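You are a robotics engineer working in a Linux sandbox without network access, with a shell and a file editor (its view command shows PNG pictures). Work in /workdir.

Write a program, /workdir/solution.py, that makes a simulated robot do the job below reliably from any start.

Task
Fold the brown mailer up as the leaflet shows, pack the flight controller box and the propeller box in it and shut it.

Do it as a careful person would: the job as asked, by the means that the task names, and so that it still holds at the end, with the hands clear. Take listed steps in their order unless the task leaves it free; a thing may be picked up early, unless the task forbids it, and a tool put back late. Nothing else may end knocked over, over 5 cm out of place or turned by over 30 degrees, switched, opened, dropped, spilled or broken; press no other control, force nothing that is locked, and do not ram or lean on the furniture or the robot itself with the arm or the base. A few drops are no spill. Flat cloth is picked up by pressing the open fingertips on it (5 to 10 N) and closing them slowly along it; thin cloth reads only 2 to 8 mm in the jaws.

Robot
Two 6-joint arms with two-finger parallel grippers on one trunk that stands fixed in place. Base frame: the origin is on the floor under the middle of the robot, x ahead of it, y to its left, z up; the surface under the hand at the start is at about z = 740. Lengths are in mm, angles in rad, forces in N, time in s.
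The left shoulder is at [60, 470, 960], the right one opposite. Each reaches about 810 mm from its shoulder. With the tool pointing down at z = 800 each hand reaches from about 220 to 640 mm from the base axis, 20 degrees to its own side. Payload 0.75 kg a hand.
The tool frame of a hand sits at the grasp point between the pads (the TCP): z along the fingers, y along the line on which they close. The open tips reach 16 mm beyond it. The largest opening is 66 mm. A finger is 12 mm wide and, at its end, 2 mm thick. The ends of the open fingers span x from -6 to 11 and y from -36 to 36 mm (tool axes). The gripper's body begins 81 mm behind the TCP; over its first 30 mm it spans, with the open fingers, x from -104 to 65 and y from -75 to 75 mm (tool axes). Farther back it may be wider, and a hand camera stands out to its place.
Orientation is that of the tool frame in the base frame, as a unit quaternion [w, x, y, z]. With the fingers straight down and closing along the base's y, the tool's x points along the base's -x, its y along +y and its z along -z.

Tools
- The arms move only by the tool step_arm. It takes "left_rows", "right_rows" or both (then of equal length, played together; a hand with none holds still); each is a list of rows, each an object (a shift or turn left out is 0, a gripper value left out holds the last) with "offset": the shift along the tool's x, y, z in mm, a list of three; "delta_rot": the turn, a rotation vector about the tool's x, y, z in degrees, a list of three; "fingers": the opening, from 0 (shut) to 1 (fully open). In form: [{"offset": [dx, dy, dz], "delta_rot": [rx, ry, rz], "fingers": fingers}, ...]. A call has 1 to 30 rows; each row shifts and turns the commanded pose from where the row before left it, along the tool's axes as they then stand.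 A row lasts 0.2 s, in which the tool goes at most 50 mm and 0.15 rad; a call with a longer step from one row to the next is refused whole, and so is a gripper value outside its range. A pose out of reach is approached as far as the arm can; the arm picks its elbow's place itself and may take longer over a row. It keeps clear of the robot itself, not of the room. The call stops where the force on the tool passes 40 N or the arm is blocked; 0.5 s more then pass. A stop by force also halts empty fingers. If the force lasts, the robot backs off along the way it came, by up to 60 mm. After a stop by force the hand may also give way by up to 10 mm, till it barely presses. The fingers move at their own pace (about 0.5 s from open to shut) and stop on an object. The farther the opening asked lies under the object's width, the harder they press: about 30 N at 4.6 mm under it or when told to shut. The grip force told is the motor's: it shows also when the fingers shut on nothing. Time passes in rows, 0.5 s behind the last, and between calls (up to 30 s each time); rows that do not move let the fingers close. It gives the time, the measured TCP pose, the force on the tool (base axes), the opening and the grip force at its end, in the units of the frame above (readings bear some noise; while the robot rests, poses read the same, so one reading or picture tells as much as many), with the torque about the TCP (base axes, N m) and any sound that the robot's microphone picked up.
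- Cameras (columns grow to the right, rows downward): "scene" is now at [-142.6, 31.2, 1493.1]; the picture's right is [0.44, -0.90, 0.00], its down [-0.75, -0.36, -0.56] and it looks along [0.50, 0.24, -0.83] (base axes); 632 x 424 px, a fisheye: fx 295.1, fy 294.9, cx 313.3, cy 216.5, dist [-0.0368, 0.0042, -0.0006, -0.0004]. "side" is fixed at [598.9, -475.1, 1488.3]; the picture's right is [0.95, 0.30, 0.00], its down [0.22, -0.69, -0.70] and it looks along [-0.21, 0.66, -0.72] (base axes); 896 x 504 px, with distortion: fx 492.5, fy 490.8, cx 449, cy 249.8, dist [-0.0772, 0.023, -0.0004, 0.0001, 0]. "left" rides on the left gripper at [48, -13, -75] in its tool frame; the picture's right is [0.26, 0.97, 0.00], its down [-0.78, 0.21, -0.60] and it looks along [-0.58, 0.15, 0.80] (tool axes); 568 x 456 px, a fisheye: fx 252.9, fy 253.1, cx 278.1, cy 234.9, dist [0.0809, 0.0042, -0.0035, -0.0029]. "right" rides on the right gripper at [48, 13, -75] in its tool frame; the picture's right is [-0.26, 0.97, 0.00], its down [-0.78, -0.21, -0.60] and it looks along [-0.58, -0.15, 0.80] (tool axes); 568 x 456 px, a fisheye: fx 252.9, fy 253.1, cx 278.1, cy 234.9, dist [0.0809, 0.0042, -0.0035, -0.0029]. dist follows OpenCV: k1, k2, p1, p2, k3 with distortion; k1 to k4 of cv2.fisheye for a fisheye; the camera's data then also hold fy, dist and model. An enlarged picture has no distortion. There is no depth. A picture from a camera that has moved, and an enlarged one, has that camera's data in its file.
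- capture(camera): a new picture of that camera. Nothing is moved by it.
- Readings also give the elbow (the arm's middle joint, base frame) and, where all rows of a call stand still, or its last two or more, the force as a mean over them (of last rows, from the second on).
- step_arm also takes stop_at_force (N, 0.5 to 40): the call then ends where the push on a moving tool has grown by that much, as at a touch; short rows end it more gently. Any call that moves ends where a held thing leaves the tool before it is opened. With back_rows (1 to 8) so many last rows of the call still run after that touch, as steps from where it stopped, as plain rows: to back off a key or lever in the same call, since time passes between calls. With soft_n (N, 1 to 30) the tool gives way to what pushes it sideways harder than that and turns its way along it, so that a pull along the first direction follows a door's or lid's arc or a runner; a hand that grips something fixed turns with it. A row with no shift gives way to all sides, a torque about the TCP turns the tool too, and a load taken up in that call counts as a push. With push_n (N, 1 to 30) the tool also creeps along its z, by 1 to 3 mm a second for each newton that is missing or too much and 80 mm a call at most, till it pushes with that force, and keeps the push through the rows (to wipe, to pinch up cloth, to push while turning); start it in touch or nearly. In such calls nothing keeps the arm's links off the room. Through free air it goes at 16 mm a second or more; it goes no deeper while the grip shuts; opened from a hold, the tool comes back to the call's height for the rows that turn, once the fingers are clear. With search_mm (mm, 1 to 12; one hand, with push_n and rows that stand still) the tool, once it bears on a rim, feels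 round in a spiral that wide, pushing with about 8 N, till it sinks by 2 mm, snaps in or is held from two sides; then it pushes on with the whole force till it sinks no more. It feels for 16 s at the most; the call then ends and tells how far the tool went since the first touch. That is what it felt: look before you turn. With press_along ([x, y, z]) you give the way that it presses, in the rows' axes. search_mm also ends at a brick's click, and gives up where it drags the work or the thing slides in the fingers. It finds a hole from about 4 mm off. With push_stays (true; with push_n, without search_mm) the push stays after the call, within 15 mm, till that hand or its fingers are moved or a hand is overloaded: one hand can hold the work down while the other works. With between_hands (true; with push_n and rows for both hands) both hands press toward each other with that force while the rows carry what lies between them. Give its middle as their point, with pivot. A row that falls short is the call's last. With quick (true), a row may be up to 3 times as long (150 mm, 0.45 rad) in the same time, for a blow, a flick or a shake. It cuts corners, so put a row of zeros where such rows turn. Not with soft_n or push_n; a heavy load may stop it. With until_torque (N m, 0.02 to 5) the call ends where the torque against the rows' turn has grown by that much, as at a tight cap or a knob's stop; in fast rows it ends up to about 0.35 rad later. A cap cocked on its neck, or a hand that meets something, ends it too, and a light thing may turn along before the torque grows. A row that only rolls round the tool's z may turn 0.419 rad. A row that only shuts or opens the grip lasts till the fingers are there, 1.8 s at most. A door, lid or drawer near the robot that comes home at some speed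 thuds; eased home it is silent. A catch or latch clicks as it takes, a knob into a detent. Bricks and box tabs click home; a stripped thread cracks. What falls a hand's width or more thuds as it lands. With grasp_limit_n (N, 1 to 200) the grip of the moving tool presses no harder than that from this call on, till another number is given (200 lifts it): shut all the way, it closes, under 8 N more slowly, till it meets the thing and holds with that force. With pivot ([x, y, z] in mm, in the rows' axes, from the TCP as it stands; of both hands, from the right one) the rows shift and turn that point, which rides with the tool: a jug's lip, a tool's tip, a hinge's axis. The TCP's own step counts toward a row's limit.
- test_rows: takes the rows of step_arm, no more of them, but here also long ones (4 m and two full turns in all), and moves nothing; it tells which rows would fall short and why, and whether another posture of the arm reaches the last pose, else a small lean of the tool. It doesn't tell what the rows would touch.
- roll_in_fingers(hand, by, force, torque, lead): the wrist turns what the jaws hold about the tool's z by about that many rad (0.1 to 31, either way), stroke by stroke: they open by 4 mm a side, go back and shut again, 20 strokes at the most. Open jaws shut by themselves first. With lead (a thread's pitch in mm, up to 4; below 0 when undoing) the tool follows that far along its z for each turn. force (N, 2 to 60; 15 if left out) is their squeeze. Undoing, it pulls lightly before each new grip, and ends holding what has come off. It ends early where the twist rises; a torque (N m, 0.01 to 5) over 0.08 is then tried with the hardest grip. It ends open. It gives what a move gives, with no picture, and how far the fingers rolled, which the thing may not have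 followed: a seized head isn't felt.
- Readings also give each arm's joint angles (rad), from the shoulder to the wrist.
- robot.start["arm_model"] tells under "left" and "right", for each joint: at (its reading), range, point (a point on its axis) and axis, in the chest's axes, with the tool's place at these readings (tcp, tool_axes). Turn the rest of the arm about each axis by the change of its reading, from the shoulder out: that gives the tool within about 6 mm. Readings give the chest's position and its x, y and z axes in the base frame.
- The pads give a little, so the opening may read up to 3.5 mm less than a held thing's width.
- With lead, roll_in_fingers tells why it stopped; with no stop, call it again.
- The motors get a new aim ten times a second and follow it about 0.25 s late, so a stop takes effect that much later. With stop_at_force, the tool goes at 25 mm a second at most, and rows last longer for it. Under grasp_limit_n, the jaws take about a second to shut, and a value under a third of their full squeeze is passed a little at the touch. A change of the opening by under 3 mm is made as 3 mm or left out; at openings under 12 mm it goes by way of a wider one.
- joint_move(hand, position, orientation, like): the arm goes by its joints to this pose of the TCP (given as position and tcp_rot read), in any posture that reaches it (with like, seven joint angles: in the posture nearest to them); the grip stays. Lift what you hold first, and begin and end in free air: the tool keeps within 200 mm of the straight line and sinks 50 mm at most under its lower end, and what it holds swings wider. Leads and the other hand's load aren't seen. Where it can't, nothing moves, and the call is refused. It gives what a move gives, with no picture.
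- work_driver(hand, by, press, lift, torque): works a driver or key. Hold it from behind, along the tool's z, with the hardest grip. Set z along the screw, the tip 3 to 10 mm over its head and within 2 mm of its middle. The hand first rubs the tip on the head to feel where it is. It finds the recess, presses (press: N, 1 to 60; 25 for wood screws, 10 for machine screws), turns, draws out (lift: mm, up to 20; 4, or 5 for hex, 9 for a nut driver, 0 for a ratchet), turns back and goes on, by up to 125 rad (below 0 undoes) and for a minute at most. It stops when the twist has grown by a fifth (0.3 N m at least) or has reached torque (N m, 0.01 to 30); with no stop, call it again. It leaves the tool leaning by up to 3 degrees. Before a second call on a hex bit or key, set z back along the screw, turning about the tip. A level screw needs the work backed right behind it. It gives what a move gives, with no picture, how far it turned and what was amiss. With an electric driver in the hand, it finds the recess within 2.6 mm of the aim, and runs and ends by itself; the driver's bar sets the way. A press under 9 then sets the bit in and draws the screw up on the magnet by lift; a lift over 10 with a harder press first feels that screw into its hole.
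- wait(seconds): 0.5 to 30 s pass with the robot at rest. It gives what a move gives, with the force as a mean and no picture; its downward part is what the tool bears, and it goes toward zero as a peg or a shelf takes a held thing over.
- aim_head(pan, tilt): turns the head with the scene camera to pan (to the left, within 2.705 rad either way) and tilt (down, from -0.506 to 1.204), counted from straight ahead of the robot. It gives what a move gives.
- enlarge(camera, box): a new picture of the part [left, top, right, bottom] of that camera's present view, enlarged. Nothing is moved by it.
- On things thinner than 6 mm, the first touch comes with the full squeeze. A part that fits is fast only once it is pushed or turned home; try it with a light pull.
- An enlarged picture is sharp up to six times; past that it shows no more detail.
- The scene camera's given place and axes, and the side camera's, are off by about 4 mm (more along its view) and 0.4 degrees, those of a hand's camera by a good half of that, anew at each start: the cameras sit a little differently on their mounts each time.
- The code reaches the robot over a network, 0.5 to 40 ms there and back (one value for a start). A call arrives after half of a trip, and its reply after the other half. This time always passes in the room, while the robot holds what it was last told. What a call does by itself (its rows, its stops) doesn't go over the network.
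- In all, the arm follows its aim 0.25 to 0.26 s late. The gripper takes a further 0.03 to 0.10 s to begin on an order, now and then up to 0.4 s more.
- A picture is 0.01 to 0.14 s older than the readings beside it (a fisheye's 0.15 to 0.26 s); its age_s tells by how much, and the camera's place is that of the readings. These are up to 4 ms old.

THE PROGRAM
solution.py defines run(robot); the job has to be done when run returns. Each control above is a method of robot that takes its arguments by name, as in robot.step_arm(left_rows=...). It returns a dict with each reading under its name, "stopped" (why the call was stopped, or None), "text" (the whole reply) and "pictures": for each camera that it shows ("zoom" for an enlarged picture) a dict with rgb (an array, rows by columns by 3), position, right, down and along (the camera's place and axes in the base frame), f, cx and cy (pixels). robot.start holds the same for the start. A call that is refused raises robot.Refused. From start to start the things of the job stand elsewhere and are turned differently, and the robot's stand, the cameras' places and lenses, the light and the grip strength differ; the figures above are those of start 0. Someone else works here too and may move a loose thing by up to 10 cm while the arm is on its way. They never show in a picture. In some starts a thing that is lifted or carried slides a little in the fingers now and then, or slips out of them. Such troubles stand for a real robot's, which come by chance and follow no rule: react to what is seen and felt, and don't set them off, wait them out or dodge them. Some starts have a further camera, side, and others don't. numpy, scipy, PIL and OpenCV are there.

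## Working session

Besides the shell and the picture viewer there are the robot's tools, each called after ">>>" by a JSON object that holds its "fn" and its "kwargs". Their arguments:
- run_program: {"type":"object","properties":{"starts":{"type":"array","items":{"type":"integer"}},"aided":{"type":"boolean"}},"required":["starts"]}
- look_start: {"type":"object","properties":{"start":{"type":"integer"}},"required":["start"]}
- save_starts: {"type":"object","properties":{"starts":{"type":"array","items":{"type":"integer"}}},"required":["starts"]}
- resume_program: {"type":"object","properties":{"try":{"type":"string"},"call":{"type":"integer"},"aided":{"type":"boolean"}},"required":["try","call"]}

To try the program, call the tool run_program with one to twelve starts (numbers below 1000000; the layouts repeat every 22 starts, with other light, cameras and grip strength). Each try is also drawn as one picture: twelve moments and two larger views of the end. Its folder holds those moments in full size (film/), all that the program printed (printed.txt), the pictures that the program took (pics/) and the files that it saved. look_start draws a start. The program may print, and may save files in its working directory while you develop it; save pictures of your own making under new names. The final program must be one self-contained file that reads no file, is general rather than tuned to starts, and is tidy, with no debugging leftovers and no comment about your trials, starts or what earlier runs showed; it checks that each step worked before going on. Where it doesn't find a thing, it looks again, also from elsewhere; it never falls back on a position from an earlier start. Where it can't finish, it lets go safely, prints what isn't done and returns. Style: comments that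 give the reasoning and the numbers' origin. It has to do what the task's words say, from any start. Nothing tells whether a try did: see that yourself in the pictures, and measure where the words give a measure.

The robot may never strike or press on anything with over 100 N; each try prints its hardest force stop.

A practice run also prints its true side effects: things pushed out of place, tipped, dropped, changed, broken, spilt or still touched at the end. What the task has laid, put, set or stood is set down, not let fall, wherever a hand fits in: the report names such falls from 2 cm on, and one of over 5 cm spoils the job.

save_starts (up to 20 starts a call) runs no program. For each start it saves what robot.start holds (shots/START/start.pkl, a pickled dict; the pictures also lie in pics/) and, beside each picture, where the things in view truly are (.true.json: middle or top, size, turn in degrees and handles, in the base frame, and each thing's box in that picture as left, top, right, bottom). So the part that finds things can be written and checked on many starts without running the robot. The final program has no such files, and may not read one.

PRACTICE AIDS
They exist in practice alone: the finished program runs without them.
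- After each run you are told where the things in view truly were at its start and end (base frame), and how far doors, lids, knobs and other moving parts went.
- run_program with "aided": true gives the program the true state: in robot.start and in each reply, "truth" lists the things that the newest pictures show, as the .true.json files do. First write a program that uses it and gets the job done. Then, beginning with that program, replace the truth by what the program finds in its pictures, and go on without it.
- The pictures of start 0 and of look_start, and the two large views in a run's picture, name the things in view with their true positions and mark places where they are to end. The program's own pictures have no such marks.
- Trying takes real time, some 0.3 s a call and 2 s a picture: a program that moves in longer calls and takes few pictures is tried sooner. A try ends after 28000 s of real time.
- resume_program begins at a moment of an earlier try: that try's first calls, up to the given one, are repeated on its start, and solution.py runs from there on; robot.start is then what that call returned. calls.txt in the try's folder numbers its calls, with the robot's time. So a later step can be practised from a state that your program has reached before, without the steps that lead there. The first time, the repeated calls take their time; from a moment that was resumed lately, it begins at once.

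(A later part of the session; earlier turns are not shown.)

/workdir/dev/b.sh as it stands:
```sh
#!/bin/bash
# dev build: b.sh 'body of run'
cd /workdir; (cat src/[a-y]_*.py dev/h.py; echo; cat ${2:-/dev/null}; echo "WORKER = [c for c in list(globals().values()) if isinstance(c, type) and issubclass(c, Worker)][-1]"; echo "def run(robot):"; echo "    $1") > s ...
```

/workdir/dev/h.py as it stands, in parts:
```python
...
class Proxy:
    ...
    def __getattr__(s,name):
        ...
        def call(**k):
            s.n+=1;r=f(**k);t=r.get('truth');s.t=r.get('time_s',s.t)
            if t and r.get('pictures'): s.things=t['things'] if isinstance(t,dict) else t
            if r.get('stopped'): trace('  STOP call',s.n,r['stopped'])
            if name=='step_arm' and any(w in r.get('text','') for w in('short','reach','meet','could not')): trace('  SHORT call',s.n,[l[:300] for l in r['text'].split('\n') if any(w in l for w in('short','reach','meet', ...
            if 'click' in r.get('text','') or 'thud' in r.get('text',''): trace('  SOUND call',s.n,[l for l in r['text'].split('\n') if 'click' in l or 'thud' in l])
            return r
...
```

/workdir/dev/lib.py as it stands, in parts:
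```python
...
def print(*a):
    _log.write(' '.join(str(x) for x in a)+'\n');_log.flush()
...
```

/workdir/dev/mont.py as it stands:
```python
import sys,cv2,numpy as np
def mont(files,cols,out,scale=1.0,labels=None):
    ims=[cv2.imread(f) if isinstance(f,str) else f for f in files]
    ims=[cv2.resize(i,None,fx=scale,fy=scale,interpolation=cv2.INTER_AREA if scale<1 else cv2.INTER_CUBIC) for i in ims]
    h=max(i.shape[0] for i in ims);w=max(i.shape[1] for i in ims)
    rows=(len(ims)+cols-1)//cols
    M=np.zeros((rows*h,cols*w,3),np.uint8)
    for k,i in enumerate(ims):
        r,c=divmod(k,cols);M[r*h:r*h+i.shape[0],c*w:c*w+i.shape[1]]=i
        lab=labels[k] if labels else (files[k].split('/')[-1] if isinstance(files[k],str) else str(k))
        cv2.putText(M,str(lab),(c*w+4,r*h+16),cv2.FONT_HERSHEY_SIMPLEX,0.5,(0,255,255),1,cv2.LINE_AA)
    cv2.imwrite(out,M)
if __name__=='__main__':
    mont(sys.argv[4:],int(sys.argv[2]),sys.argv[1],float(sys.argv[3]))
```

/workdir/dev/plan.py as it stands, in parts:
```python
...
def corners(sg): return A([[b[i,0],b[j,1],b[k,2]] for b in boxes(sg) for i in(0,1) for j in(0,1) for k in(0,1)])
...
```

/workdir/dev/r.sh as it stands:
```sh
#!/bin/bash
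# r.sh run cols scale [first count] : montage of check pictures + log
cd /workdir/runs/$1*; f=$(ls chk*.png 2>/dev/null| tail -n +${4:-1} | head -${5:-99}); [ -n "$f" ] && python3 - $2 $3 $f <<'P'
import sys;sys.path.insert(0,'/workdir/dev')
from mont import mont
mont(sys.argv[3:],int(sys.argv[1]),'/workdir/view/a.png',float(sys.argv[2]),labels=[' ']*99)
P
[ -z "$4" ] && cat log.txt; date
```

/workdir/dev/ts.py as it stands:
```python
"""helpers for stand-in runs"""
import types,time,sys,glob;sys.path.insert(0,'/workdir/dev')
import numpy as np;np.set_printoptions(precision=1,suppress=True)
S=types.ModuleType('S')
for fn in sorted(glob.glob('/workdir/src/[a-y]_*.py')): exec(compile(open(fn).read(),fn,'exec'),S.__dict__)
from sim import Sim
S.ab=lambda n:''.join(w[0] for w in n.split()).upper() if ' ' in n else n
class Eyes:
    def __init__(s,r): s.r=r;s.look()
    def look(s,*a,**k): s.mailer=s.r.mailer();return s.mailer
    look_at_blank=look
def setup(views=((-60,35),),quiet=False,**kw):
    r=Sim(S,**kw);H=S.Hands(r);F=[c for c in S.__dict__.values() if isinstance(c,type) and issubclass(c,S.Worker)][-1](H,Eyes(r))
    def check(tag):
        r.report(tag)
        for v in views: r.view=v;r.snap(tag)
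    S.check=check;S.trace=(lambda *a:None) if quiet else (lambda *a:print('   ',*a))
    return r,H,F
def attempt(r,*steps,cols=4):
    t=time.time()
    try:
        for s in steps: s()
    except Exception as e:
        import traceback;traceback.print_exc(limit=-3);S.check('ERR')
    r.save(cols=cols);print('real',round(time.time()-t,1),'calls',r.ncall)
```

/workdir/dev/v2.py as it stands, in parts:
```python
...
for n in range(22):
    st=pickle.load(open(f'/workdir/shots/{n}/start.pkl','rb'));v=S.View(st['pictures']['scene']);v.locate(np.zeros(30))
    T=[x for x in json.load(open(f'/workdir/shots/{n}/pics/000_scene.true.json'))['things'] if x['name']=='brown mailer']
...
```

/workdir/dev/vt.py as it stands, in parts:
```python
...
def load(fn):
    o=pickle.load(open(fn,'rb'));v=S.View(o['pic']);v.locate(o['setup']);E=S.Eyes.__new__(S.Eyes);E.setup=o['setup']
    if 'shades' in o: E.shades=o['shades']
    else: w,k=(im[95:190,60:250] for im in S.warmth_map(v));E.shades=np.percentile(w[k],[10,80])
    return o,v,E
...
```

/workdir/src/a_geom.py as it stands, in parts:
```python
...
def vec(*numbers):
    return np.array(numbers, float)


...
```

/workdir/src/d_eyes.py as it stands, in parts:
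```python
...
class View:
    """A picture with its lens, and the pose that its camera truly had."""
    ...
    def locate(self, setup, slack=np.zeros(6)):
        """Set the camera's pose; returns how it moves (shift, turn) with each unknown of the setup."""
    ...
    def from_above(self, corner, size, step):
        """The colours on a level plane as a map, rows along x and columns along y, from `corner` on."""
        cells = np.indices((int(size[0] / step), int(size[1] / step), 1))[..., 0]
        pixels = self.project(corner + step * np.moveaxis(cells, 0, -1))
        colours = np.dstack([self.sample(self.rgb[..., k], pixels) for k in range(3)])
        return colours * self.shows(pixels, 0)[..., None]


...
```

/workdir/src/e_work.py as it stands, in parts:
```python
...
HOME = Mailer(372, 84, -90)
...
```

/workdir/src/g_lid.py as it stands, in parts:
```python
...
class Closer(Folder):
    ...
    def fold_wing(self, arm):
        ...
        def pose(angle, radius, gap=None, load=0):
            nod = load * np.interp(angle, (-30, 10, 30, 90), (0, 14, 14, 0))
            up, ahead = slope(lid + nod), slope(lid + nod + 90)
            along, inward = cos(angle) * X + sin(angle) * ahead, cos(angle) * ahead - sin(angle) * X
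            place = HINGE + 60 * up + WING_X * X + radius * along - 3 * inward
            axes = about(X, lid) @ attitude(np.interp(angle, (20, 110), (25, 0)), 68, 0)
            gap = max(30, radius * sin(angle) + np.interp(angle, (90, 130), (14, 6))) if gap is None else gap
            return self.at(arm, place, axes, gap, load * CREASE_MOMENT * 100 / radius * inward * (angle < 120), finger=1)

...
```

View /workdir/view/s.png

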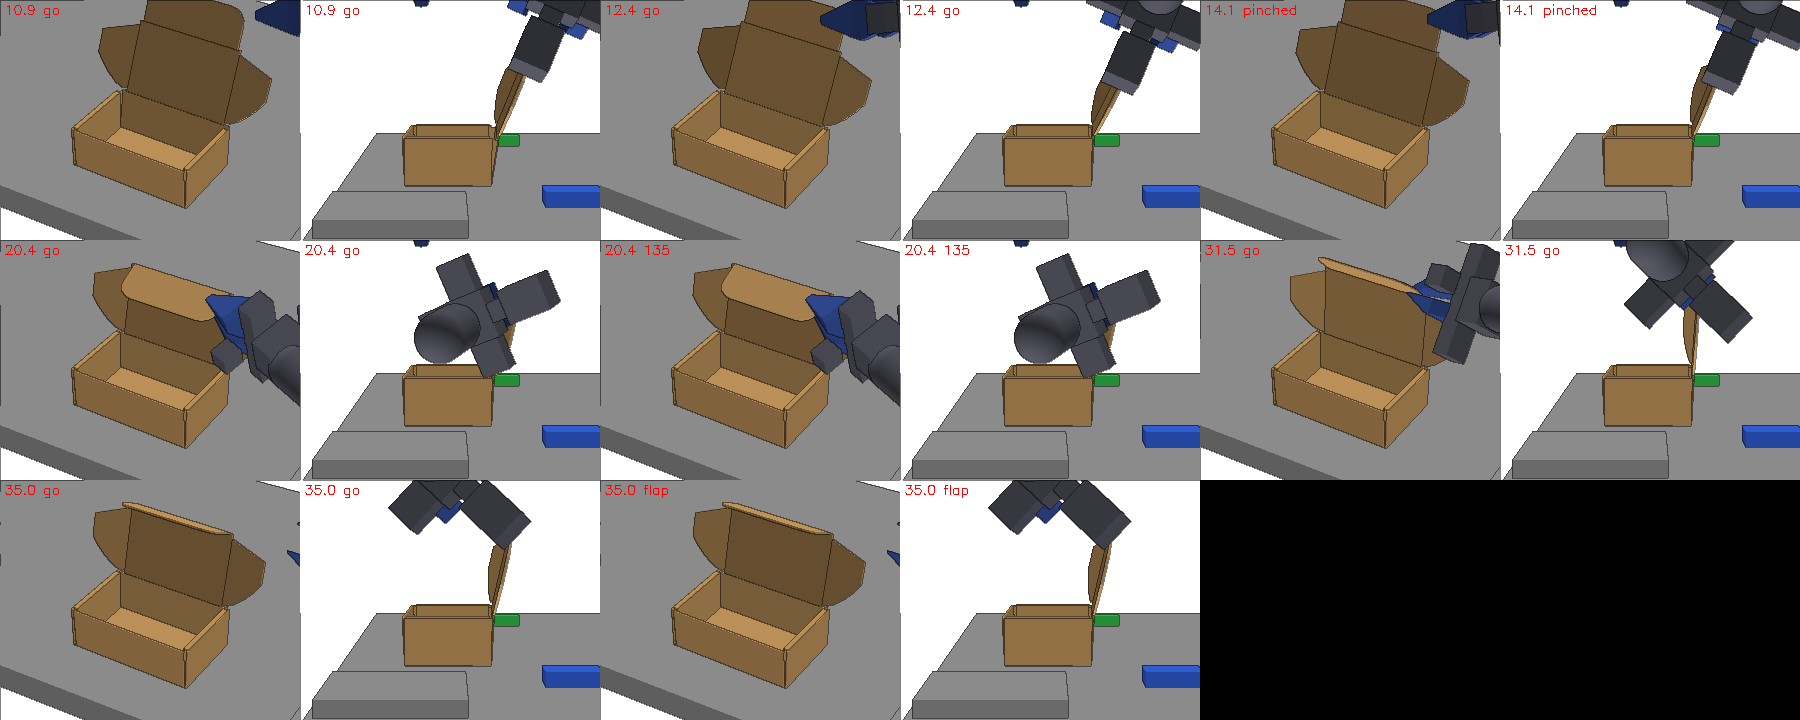

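```bash
cd /workdir; sed -i 's/np.interp(angle, (20, 110), (25, 0)), 68, 0)/np.interp(angle, (20, 110), (15, 0)), 68, 0)/' src/g_lid.py; dev/b.sh "Dev(robot,1500,'/workdir/runs/045_start7/st_roll_right.pkl').do('fold_lid_parts','tuck')"
```

```text
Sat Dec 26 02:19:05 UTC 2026
```

>>> {"fn": "resume_program", "kwargs": {"try": "045_start7", "call": 218, "aided": true}}

```text
start 7: the program ran to its end; ended at 648 s after 76 calls; force stops 0; side effects: mailer right roll is still touched; picture: runs/046_start7/film.png
truly, at the start (base frame, mm): brown mailer middle [339.0, 153.0, 741.0], turned -92.0 degrees; flight controller box middle [507.0, -133.0, 749.0], turned 0.0 degrees; brown mailer inside top [343.0, 153.0, 743.0], turned -92.0 degrees; propeller box middle [360.0, 479.0, 749.0], turned 1.0 degrees; brown mailer right wall top middle [333.0, -7.0, 741.0], turned to 0.0 degrees (shut 90.0, open 0.0); brown mailer right inner wall middle [331.0, -41.0, 741.0], turned to 0.0 degrees (shut 90.0, open 0.0); brown mailer right outer wall middle [334.0, 28.0, 741.0], turned to -0.0 degrees (shut 90.0, open 0.0); brown mailer left inner wall middle [347.0, 347.0, 741.0], turned to 0.0 degrees (shut 90.0, open 0.0); brown mailer right back ear middle [421.0, 35.0, 741.0], turned to 0.0 degrees (shut 90.0, open 0.0); brown mailer left wall top middle [346.0, 313.0, 741.0], turned to 0.0 degrees (shut 90.0, open 0.0); brown mailer right front ear middle [248.0, 42.0, 741.0], turned to -0.0 degrees (shut 90.0, open 0.0); brown mailer left outer wall middle [344.0, 278.0, 741.0], turned to -0.0 degrees (shut 90.0, open 0.0); brown mailer left back ear middle [431.0, 264.0, 741.0], turned to 0.0 degrees (shut 90.0, open 0.0); brown mailer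 right lid wing middle [510.0, 41.0, 741.0], turned to 0.0 degrees (shut 90.0, open 0.0); brown mailer left front ear middle [257.0, 272.0, 741.0], turned to -0.0 degrees (shut 90.0, open 0.0); brown mailer back wall middle [427.0, 150.0, 741.0], turned to -0.0 degrees (shut 90.0, open 0.0)
truly, at the end (base frame, mm): brown mailer middle [367.0, -77.0, 788.0], turned -90.0 degrees; flight controller box middle [507.0, -133.0, 749.0], turned 0.0 degrees; brown mailer inside top [371.0, -77.0, 790.0], turned -90.0 degrees; propeller box middle [360.0, 479.0, 749.0], turned 1.0 degrees; brown mailer right wall top middle [368.0, -158.0, 863.0], turned to 94.6 degrees (shut 90.0, open 0.0); brown mailer right front ear middle [336.0, -162.0, 831.0], turned to 89.5 degrees (shut 90.0, open 0.0); brown mailer right outer wall middle [368.0, -165.0, 832.0], turned to 89.6 degrees (shut 90.0, open 0.0); brown mailer right inner wall middle [368.0, -158.0, 831.0], turned to 84.7 degrees (shut 90.0, open 0.0); brown mailer right back ear middle [399.0, -162.0, 830.0], turned to 89.5 degrees (shut 90.0, open 0.0); brown mailer right lid wing middle [404.0, -166.0, 915.0], turned to -4.1 degrees (shut 90.0, open 0.0); brown mailer front wall middle [311.0, -73.0, 820.0], turned to 89.6 degrees (shut 90.0, open 0.0); brown mailer lid middle [402.0, -61.0, 900.0], turned to 24.8 degrees (shut 90.0, open 0.0); brown mailer tuck flap middle [352.0, -56.0, 943.0], turned to 79.0 degrees (shut 90.0, open 0.0); brown mailer back wall middle [424.0, -72.0, 819.0], turned to 90.0 degrees (shut 90.0, open 0.0); small white pack middle [378.0, -243.0, 749.0], turned -86.0 degrees; small blue pack middle [298.0, -243.0, 749.0], turned -88.0 degrees
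truly, parts that move: brown mailer right wall top turns from 90 (shut) to 0 (open) degrees: 0 at the start, 0 to 98.1 on the way, 94.6 at the end; brown mailer right inner wall turns from 90 (shut) to 0 (open) degrees: 0 at the start, -0.1 to 101.3 on the way, 84.7 at the end; brown mailer right outer wall turns from 90 (shut) to 0 (open) degrees: -0 at the start, -0 to 90.4 on the way, 89.6 at the end; brown mailer left inner wall turns from 90 (shut) to 0 (open) degrees: 0 at the start, -0.1 to 110.9 on the way, 98.6 at the end; brown mailer right back ear turns from 90 (shut) to 0 (open) degrees: 0 at the start, 0 to 90.1 on the way, 89.5 at the end; brown mailer left wall top turns from 90 (shut) to 0 (open) degrees: 0 at the start, 0 to 90.2 on the way, 80.6 at the end; brown mailer right front ear turns from 90 (shut) to 0 (open) degrees: -0 at the start, -0 to 94.8 on the way, 89.5 at the end; brown mailer left outer wall turns from 90 (shut) to 0 (open) degrees: -0 at the start, -0 to 90 on the way, 89.6 at the end
```

```bash
cd /workdir; dev/r.sh 046 5 0.8 | cut -c1-330
```

```text
hold [28.8 -1.4  3.5]
look 0.62 [367.8  81.3] -94.96 front=87 back=91 lid=-19 LFE=91 LBE=90 LO=89 LT=78 LI=100 LW=17 RFE=94 RBE=94 RO=89 RT=81 RI=105
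[pinched] M[369.0, 76.0, 741.0] y-95.0 t0 front=89 LI=99 LO=90 LFE=90 back=89 LBE=90 LT=81 RI=99 RFE=90 lid=-18  | l [29 -2 3] e[ 0 -0 -0] F[-1 1 20] g0 | r [ 55 107 207] e[-0 1 -0] F[ 5 -4 1] g2
[135] M[370.0, 76.0, 741.0] y-95.0 t0 front=89 LI=99 LO=90 LFE=90 back=89 flap=132 LBE=90 LT=81 lid=-16 RT=80 RI=99  | l [29 -2 3] e[ 1 0 -0] F[-2 -0 20] g0 | r [ 55 55 151] e[0 1 1] F[ 5 -3 3] g2
[flap] M[370.0, 76.0, 741.0] y-95.0 t0 front=89 LI=99 LO=90 LFE=90 back=89 LBE=90 LT=81 RI=99 RFE=90 RO=90 RBE=90 RT=80  | l [30 -2 3] e[ 1 -0 -0] F[-1 1 21] g0 | r [194 19 228] e[0 0 0] F[-3 2 -2] g36
look 0.67 [367.7  81.8] -94.77 front=87 back=92 lid=-21 flap=68 LFE=91 LBE=90 LO=89 LT=78 LI=100 LW=19 RFE=94 RBE=94 RO=89 RT=80 RI=106
[w50] M[370.0, 76.0, 741.0] y-95.0 t0 RW=50 front=90 LI=99 LO=90 LFE=90 back=91 LBE=90 LT=81 RT=80 RBE=90 RO=90 RI=99  | l [29 -1 3] e[ 1 -0 -0] F[-1 1 20] g0 | r [107 57 120] e[-2 -2 2] F[-0 4 -3] g46
[w140] M[370.0, 77.0, 741.0] y-94.0 t0 RW=30 front=90 LI=99 LO=90 LFE=90 back=91 LBE=90 LT=81 lid=-4 RT=80 RBE=90 flap=68  | l [30 -1 3] e[ 2 0 -0] F[-0 0 23] g0 | r [ 67 84 123] e[ 9 14 -0] F[ 7 -2 1] g29
[w172] M[370.0, 77.0, 741.0] y-94.0 t0 RW=30 front=90 LI=99 LO=90 LFE=90 back=91 lid=-9 LBE=90 LT=81 flap=68 RT=80 RBE=90  | l [30 -1 3] e[ 2 0 -0] F[-0 1 21] g0 | r [ 53 80 122] e[ 4 9 -1] F[ 4 -3 2] g0
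[wing] M[368.0, 76.0, 741.0] y-96.0 t0 front=90 LI=99 LO=90 LFE=90 back=91 LBE=90 LT=81 RI=99 RFE=90 lid=-3 RO=90 RBE=90  | l [29 -2 4] e[ 1 -1 -0] F[-1 0 22] g0 | r [215 68 118] e[0 0 0] F[-2 5 -2] g51
look 0.74 [366.6  82.2] -96.1 front=88 back=92 lid=-4 flap=64 LFE=91 LBE=90 LO=89 LT=76 LI=100 LW=19 RFE=94 RBE=94 RO=89 RT=79 RI=107 RW=32
hold [28.5  0.3  1.6]
[w50] M[368.0, 76.0, 741.0] y-96.0 t0 LW=53 RI=99 front=90 RO=90 back=91 RFE=90 RBE=90 RT=80 LT=81 LBE=90 LO=90 LI=99  | l [107 42 117] e[-2 -2 1] F[ 1 5 -3] g46 | r [29 0 1] e[ 0 -0 -0] F[-2 1 21] g1
[w140] M[368.0, 76.0, 741.0] y-96.0 t0 LW=124 RI=99 front=90 RO=90 RFE=90 back=90 RBE=90 RT=80 lid=-10 LT=81 flap=67 LBE=90  | l [ 63 55 127] e[5 3 2] F[ 3 -4 1] g32 | r [29 0 1] e[ 0 -0 -0] F[-3 1 21] g1
[w172] M[368.0, 76.0, 741.0] y-96.0 t0 LW=158 RI=99 front=90 RO=90 RFE=90 back=90 lid=-5 RBE=90 RT=80 flap=67 LT=81 LBE=90  | l [ 52 59 127] e[3 5 3] F[ 2 -3 2] g14 | r [29 0 1] e[ 0 -0 -0] F[-3 2 20] g1
[wing] M[368.0, 76.0, 741.0] y-96.0 t0 RI=99 front=90 RO=90 RFE=90 back=90 RBE=90 RT=80 LI=99 LFE=90 LO=90 lid=-8 LBE=90  | l [214 52 121] e[0 0 0] F[-0 -4 2] g50 | r [29 0 1] e[ 0 0 -0] F[-2 1 20] g1
look 0.74 [366.5  82.3] -96.05 front=88 back=92 lid=-10 flap=65 LFE=91 LBE=90 LO=90 LT=73 LI=100 LW=96 RFE=94 RBE=94 RO=89 RT=78 RI=108 RW=31
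== stage fold_lid_parts call 265 t585 real 148
hold [ 87.  -25.2  67.1]
[62] M[361.0, 79.0, 742.0] y-92.0 t0 RT=90 RFE=90 LW=94 RW=-22 RO=90 RI=89 LT=81 lid=53 RBE=90 flap=67 LI=99 LO=90  | l [ 49 -12 116] e[4 7 7] F[-0 3 4] g0 | r [ 89 -26 65] e[ 2 -1 -2] F[-3 1 12] g0
[over] M[360.0, 79.0, 742.0] y-91.0 t0 RT=93 RFE=90 RO=90 RI=87 flap=67 RW=-4 RBE=90 lid=29 front=90 LW=94 back=91 LT=81  | l [ 12 10 178] e[0 0 0] F[ 5 -6 -1] g66 | r [ 89 -26 65] e[ 2 -1 -2] F[-1 0 13] g0
[48] M[360.0, 79.0, 741.0] y-91.0 t0 flap=78 RT=93 RFE=90 RO=90 RI=86 lid=44 RW=-6 RBE=90 LW=94 front=90 LT=81 LI=99  | l [ 8 -32 120] e[-2 -3 3] F[-3 4 0] g66 | r [ 89 -26 65] e[ 2 -1 -2] F[-2 -1 13] g0
[bent] M[360.0, 79.0, 741.0] y-91.0 t0 flap=120 RT=93 lid=43 RFE=90 RO=90 RI=86 RW=-5 RBE=90 LW=94 LT=81 front=90 back=91  | l [ 7 -19 112] e[-3 -4 1] F[-4 4 0] g42 | r [ 89 -26 65] e[ 2 -1 -2] F[-2 1 14] g0
  STOP call 281 stopped in row 3 (left hand): the held thing left the tool; the commanded pose is now the measured one
[72] M[360.0, 78.0, 741.0] y-91.0 t0 flap=130 RT=94 lid=63 RFE=90 RW=-35 RO=90 RI=85 front=90 RBE=90 LW=94 LT=81 LI=99  | l [ 5 -26 86] e[-5 1 8] F[ 0 -2 6] g37 | r [ 89 -26 65] e[ 2 -1 -2] F[-3 2 9] g0
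[opened] M[360.0, 78.0, 741.0] y-91.0 t0 flap=101 RT=94 lid=36 RFE=90 RO=90 RI=85 RW=-4 RBE=90 LW=94 front=90 LT=81 back=91  | l [ 6 -20 107] e[-4 24 25] F[ 3 5 11] g66 | r [ 89 -26 65] e[ 2 -1 -2] F[-2 2 10] g0
[shut] M[360.0, 78.0, 741.0] y-91.0 t0 flap=101 RT=95 lid=30 RFE=90 RO=90 RI=85 RW=-4 RBE=90 LW=94 LT=81 front=90 back=91  | l [ 6 -15 114] e[-4 42 50] F[12 -2 35] g66 | r [ 90 -26 65] e[ 3 -1 -2] F[-3 2 9] g0
[off] M[333.0, 96.0, 752.0] y-87.0 t5 flap=105 RT=95 lid=20 RFE=90 RO=90 RI=84 RBE=90 RW=-4 LW=94 LT=81 front=90 back=91  | l [ 14 -40 136] e[0 0 0] F[ -4  9 -10] g66 | r [ 81 -51 67] e[ -6 -25 -0] F[-2 -5 13] g0
[end] M[367.0, -77.0, 788.0] y-90.0 t8 RT=95 RFE=90 RO=90 RI=85 RBE=90 RW=-4 front=90 lid=25 flap=79 back=90  | l [228 -7 127] e[ 0 -1 -0] F[-1 4 -1] g66 | r [233  0 125] e[0 0 0] F[-3 3 -3] g1
== stage tuck call 294 t648 real 241
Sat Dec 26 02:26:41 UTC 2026
```

View /workdir/view/a.png

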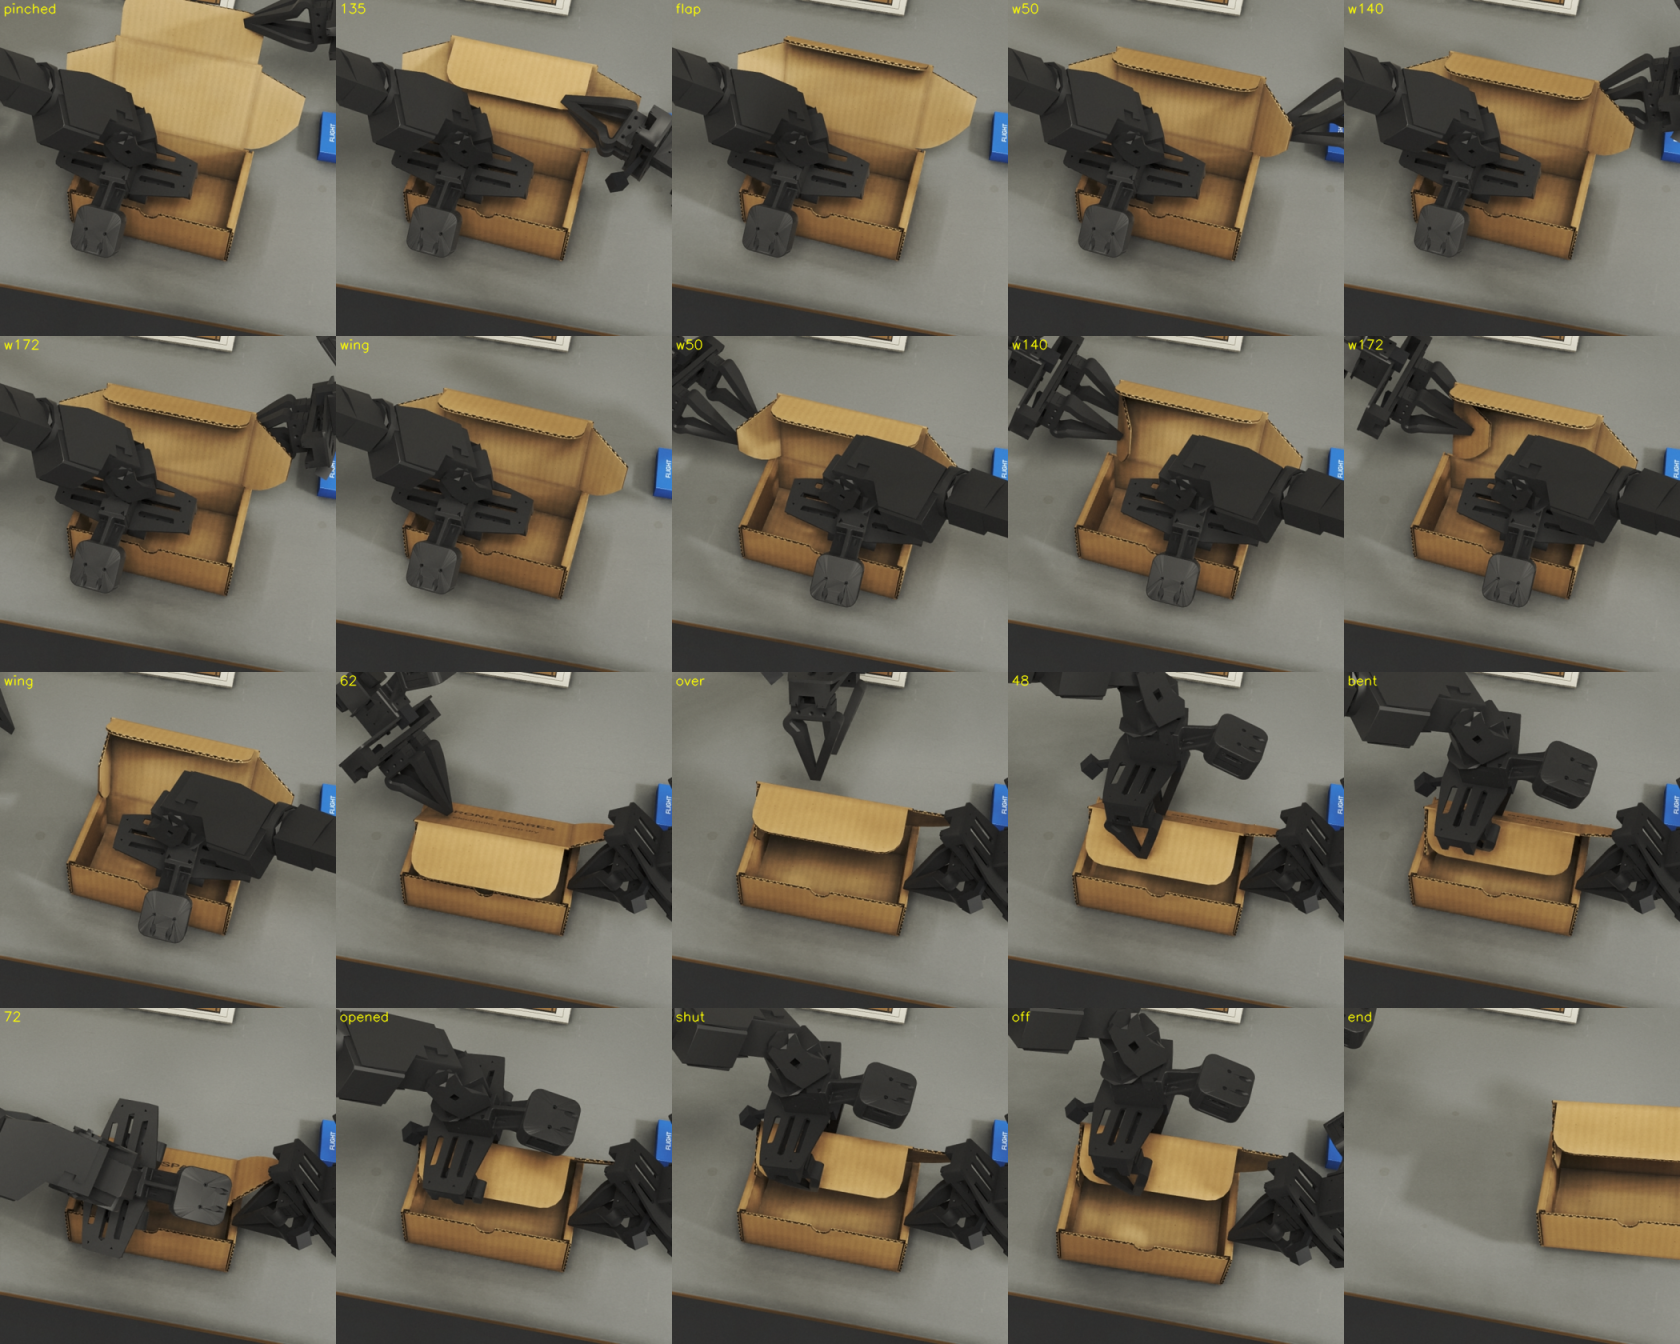

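```bash
cd /workdir; python3 - <<'P'
import json,glob,numpy as np
for n in range(22):
    T={}
    for f in glob.glob(f'shots/{n}/pics/*.true.json'):
        for x in json.load(open(f))['things']: T[x['name']]=x
    print(n,' | '.join(f"{k[:14]} {np.round(v.get('centre',v.get('top',0)))[:2].astype(int).tolist()} {v.get('yaw')}" for k,v in T.items() if not k.startswith('brown mailer ')))
print({k:v.get('size') for k,v in T.items() if not k.startswith('brown mailer ')})
P
ls runs/041_start7/pics | head -30; ls runs/041_start0/pics | head
```

```text
0 brown mailer [330, 68] -88.0 | flight control [538, -115] 69.0 | propeller box [361, 431] -167.0
1 brown mailer [406, 91] -28.0 | flight control [396, -130] 136.0 | propeller box [310, 434] 49.0
2 brown mailer [376, 186] -94.0 | flight control [406, -139] 172.0 | propeller box [543, 394] -69.0
3 brown mailer [392, 135] -87.0 | flight control [451, -175] -166.0 | propeller box [396, 494] 2.0
4 brown mailer [362, 172] -64.0 | flight control [419, -143] 70.0 | propeller box [406, 508] -49.0
5 brown mailer [362, 214] -67.0 | flight control [316, -116] 43.0 | propeller box [320, 500] -87.0 | small blue pac [298, -193] -88.0
6 brown mailer [368, 106] -114.0 | flight control [422, -150] 59.0 | propeller box [417, 437] -55.0 | small blue pac [248, -243] -88.0 | small white pa [328, -243] -86.0
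7 brown mailer [339, 153] -92.0 | flight control [507, -133] 0.0 | propeller box [360, 479] 1.0
8 brown mailer [355, 134] -79.0 | flight control [349, -163] 75.0 | propeller box [530, 399] -17.0
9 brown mailer [384, 177] -46.0 | flight control [392, -68] -66.0 | propeller box [307, 442] 31.0 | small blue pac [298, -243] -88.0
10 brown mailer [332, 104] -94.0 | flight control [411, -163] 106.0 | propeller box [289, 433] -72.0 | small blue pac [298, -243] -88.0
11 brown mailer [361, 127] -120.0 | flight control [368, -125] 122.0 | propeller box [300, 499] 129.0 | small blue pac [298, -243] -88.0 | small white pa [378, -243] -86.0
12 brown mailer [391, 174] -132.0 | flight control [316, -163] -32.0 | propeller box [366, 424] 163.0 | small blue pac [298, -243] -88.0
13 brown mailer [352, 108] -111.0 | flight control [400, -145] 100.0 | propeller box [335, 379] -175.0
14 brown mailer [329, 149] -62.0 | flight control [305, -109] 17.0 | propeller box [367, 506] -17.0 | small blue pac [248, -193] -88.0 | small white pa [328, -193] -86.0
15 brown mailer [373, 161] -71.0 | flight control [300, -116] -42.0 | propeller box [361, 454] -14.0 | small blue pac [298, -193] -88.0
16 brown mailer [372, 79] -61.0 | flight control [295, -166] -104.0 | propeller box [341, 465] 19.0
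17 brown mailer [360, 110] -112.0 | flight control [398, -146] 117.0 | propeller box [283, 364] -66.0
18 brown mailer [399, 131] -45.0 | flight control [331, -158] -141.0 | propeller box [350, 441] -125.0
19 brown mailer [328, 109] -121.0 | flight control [388, -170] -22.0 | propeller box [324, 376] -22.0
20 brown mailer [407, 248] -168.0 | flight control [350, -111] -147.0 | propeller box [356, 465] -125.0 | small blue pac [248, -243] -88.0
21 brown mailer [344, 130] -83.0 | flight control [377, -171] -123.0 | propeller box [488, 363] 87.0 | small white pa [328, -243] -86.0 | small blue pac [248, -243] -88.0
{'brown mailer': [186.0, 113.0, 3.0], 'flight controller box': [68.0, 52.0, 18.0], 'propeller box': [92.0, 40.0, 18.0], 'small white pack': [20.0, 48.0, 18.0], 'small blue pack': [20.0, 48.0, 18.0]}
000_left.json
000_left.png
000_right.json
000_right.png
000_scene.json
000_scene.png
000_side.json
000_side.png
003_scene.json
003_scene.png
005_zoom.json
005_zoom.png
006_zoom.json
006_zoom.png
010_left.json
010_left.png
011_right.json
011_right.png
016_left.json
016_left.png
017_right.json
017_right.png
023_left.json
023_left.png
024_right.json
024_right.png
028_left.json
028_left.png
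029_right.json
029_right.png
000_left.json
000_left.png
000_right.json
000_right.png
000_scene.json
000_scene.png
000_side.json
000_side.png
003_scene.json
003_scene.png
```

```bash
cd /workdir; python3 - <<'P'
import sys;sys.path.insert(0,'dev')
from mont import mont
mont(['runs/041_start7/pics/005_zoom.png','runs/041_start0/pics/005_zoom.png','runs/041_start22/pics/003_scene.png','runs/041_start29/pics/005_zoom.png'],2,'view/a.png',0.9,labels=[' ']*9)
P
cat runs/041_start7/pics/005_zoom.json; python3 -c "
from PIL import Image;print(Image.open('/workdir/runs/041_start7/pics/005_zoom.png').size)"
```

```text
{"position": [-135.1, 14.6, 1495.4], "right": [0.198, -0.9802, 0.0], "down": [-0.797, -0.161, -0.5822], "along": [0.5707, 0.1153, -0.8131], "f": 697.3, "cx": 342.8, "cy": 325.1, "age_s": 0.251}(632, 632)
```

View /workdir/view/a.png

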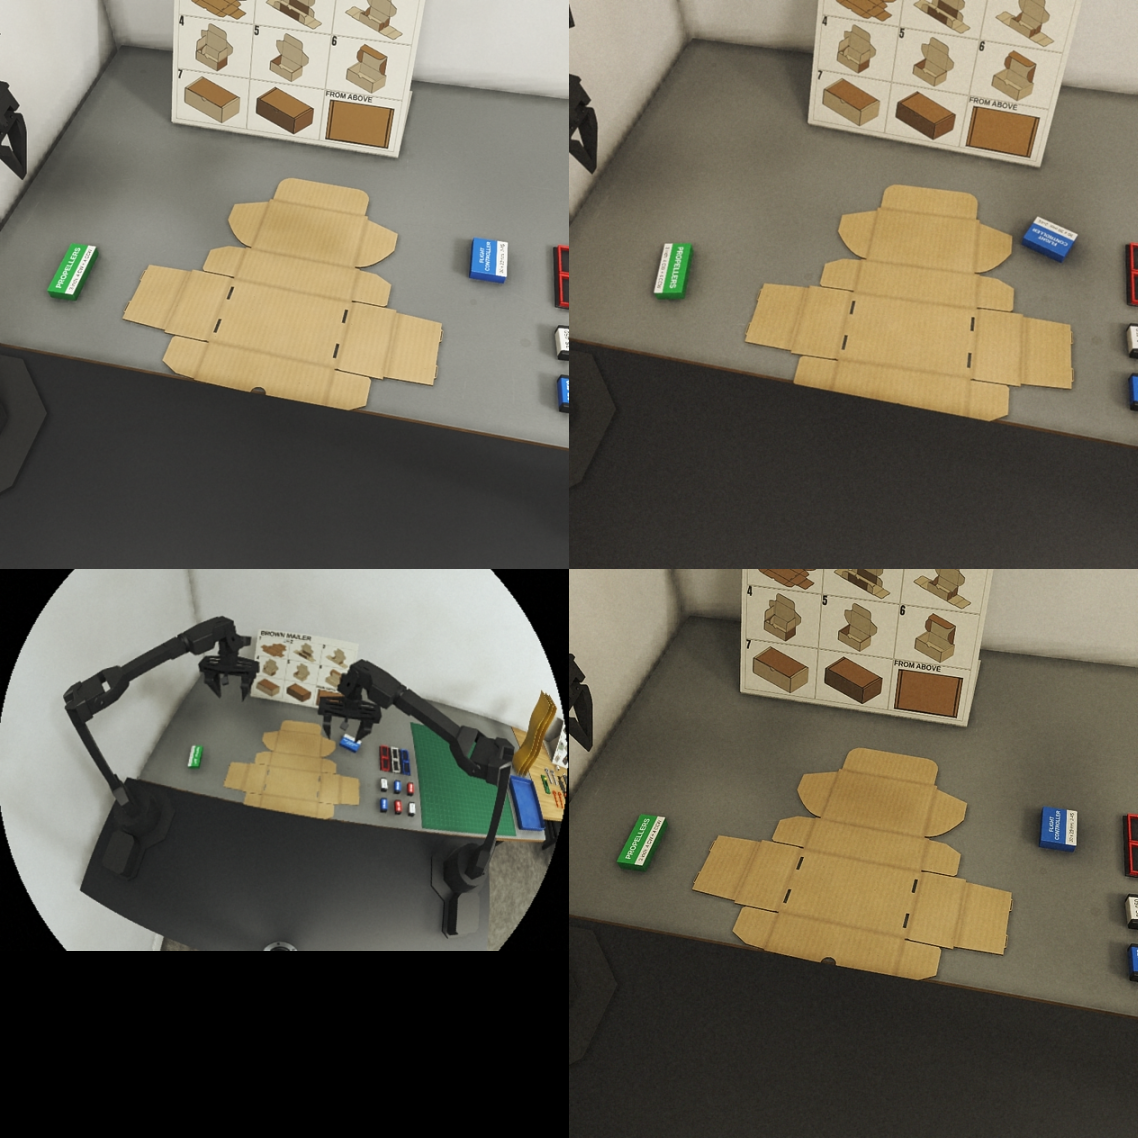

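```bash
cd /workdir; cat > dev/q3.py <<'P'
from ts import *
import pickle,cv2
ims=[]
for n in (0,5,14,15,1,20):
    st=pickle.load(open(f'/workdir/shots/{n}/start.pkl','rb'))
    v=S.View(st['pictures']['scene']);v.locate(np.zeros(30))
    im=v.from_above(S.vec(150,-400,745),(650,1100),2.0)[::-1,::-1,::-1].astype(np.uint8).copy()
    for x in range(200,800,100): cv2.line(im,(0,(800-x)//2),(550,(800-x)//2),(0,255,255),1);cv2.putText(im,str(x),(0,(800-x)//2),0,.4,(0,255,255))
    for y in range(-300,700,100): cv2.line(im,((700-y)//2,0),((700-y)//2,325),(0,255,255),1);cv2.putText(im,str(y),((700-y)//2,12),0,.4,(0,255,255))
    ims.append(im)
cv2.imwrite('/workdir/view/a.png',np.vstack([np.hstack(ims[i:i+2]) for i in(0,2,4)]))
P
cd dev; python3 q3.py
```

```text
(no output)
```

View /workdir/view/a.png

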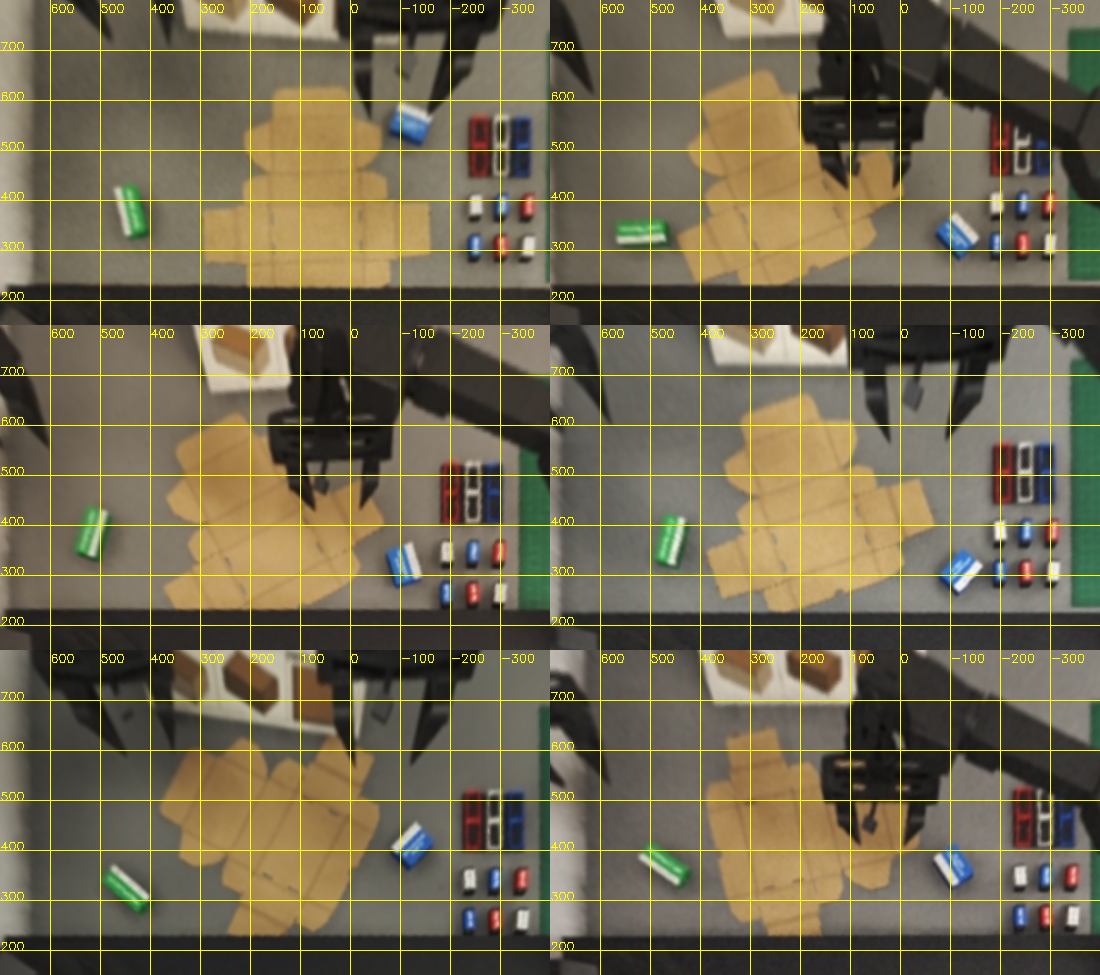

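```bash
cd /workdir; cat > dev/q3.py <<'P'
from ts import *
import pickle,cv2
ims=[]
for n in range(24):
    st=pickle.load(open(f'/workdir/shots/{n}/start.pkl','rb'))
    v=S.View(st['pictures']['scene']);v.locate(np.zeros(30))
    im=v.from_above(S.vec(480,-330,741),(320,800),2.0)[::-1,::-1,::-1].astype(np.uint8).copy()
    P=lambda p:np.c_[(470-p[:,1])/2,(800-p[:,0])/2].round().astype(np.int32)
    for k,c in S.HOME.corners().items(): cv2.polylines(im,[P(c)],True,(255,255,0),1)
    cv2.polylines(im,[P(np.array([(541,-146),(609,-146),(609,-94),(541,-94)]))],True,(0,0,255),1)
    cv2.putText(im,str(n),(2,14),0,.5,(0,255,255))
    ims.append(im)
cv2.imwrite('/workdir/view/a.png',np.vstack([np.hstack(ims[i:i+4]) for i in range(0,24,4)]))
P
cd dev; python3 q3.py
```

```text
(no output)
```

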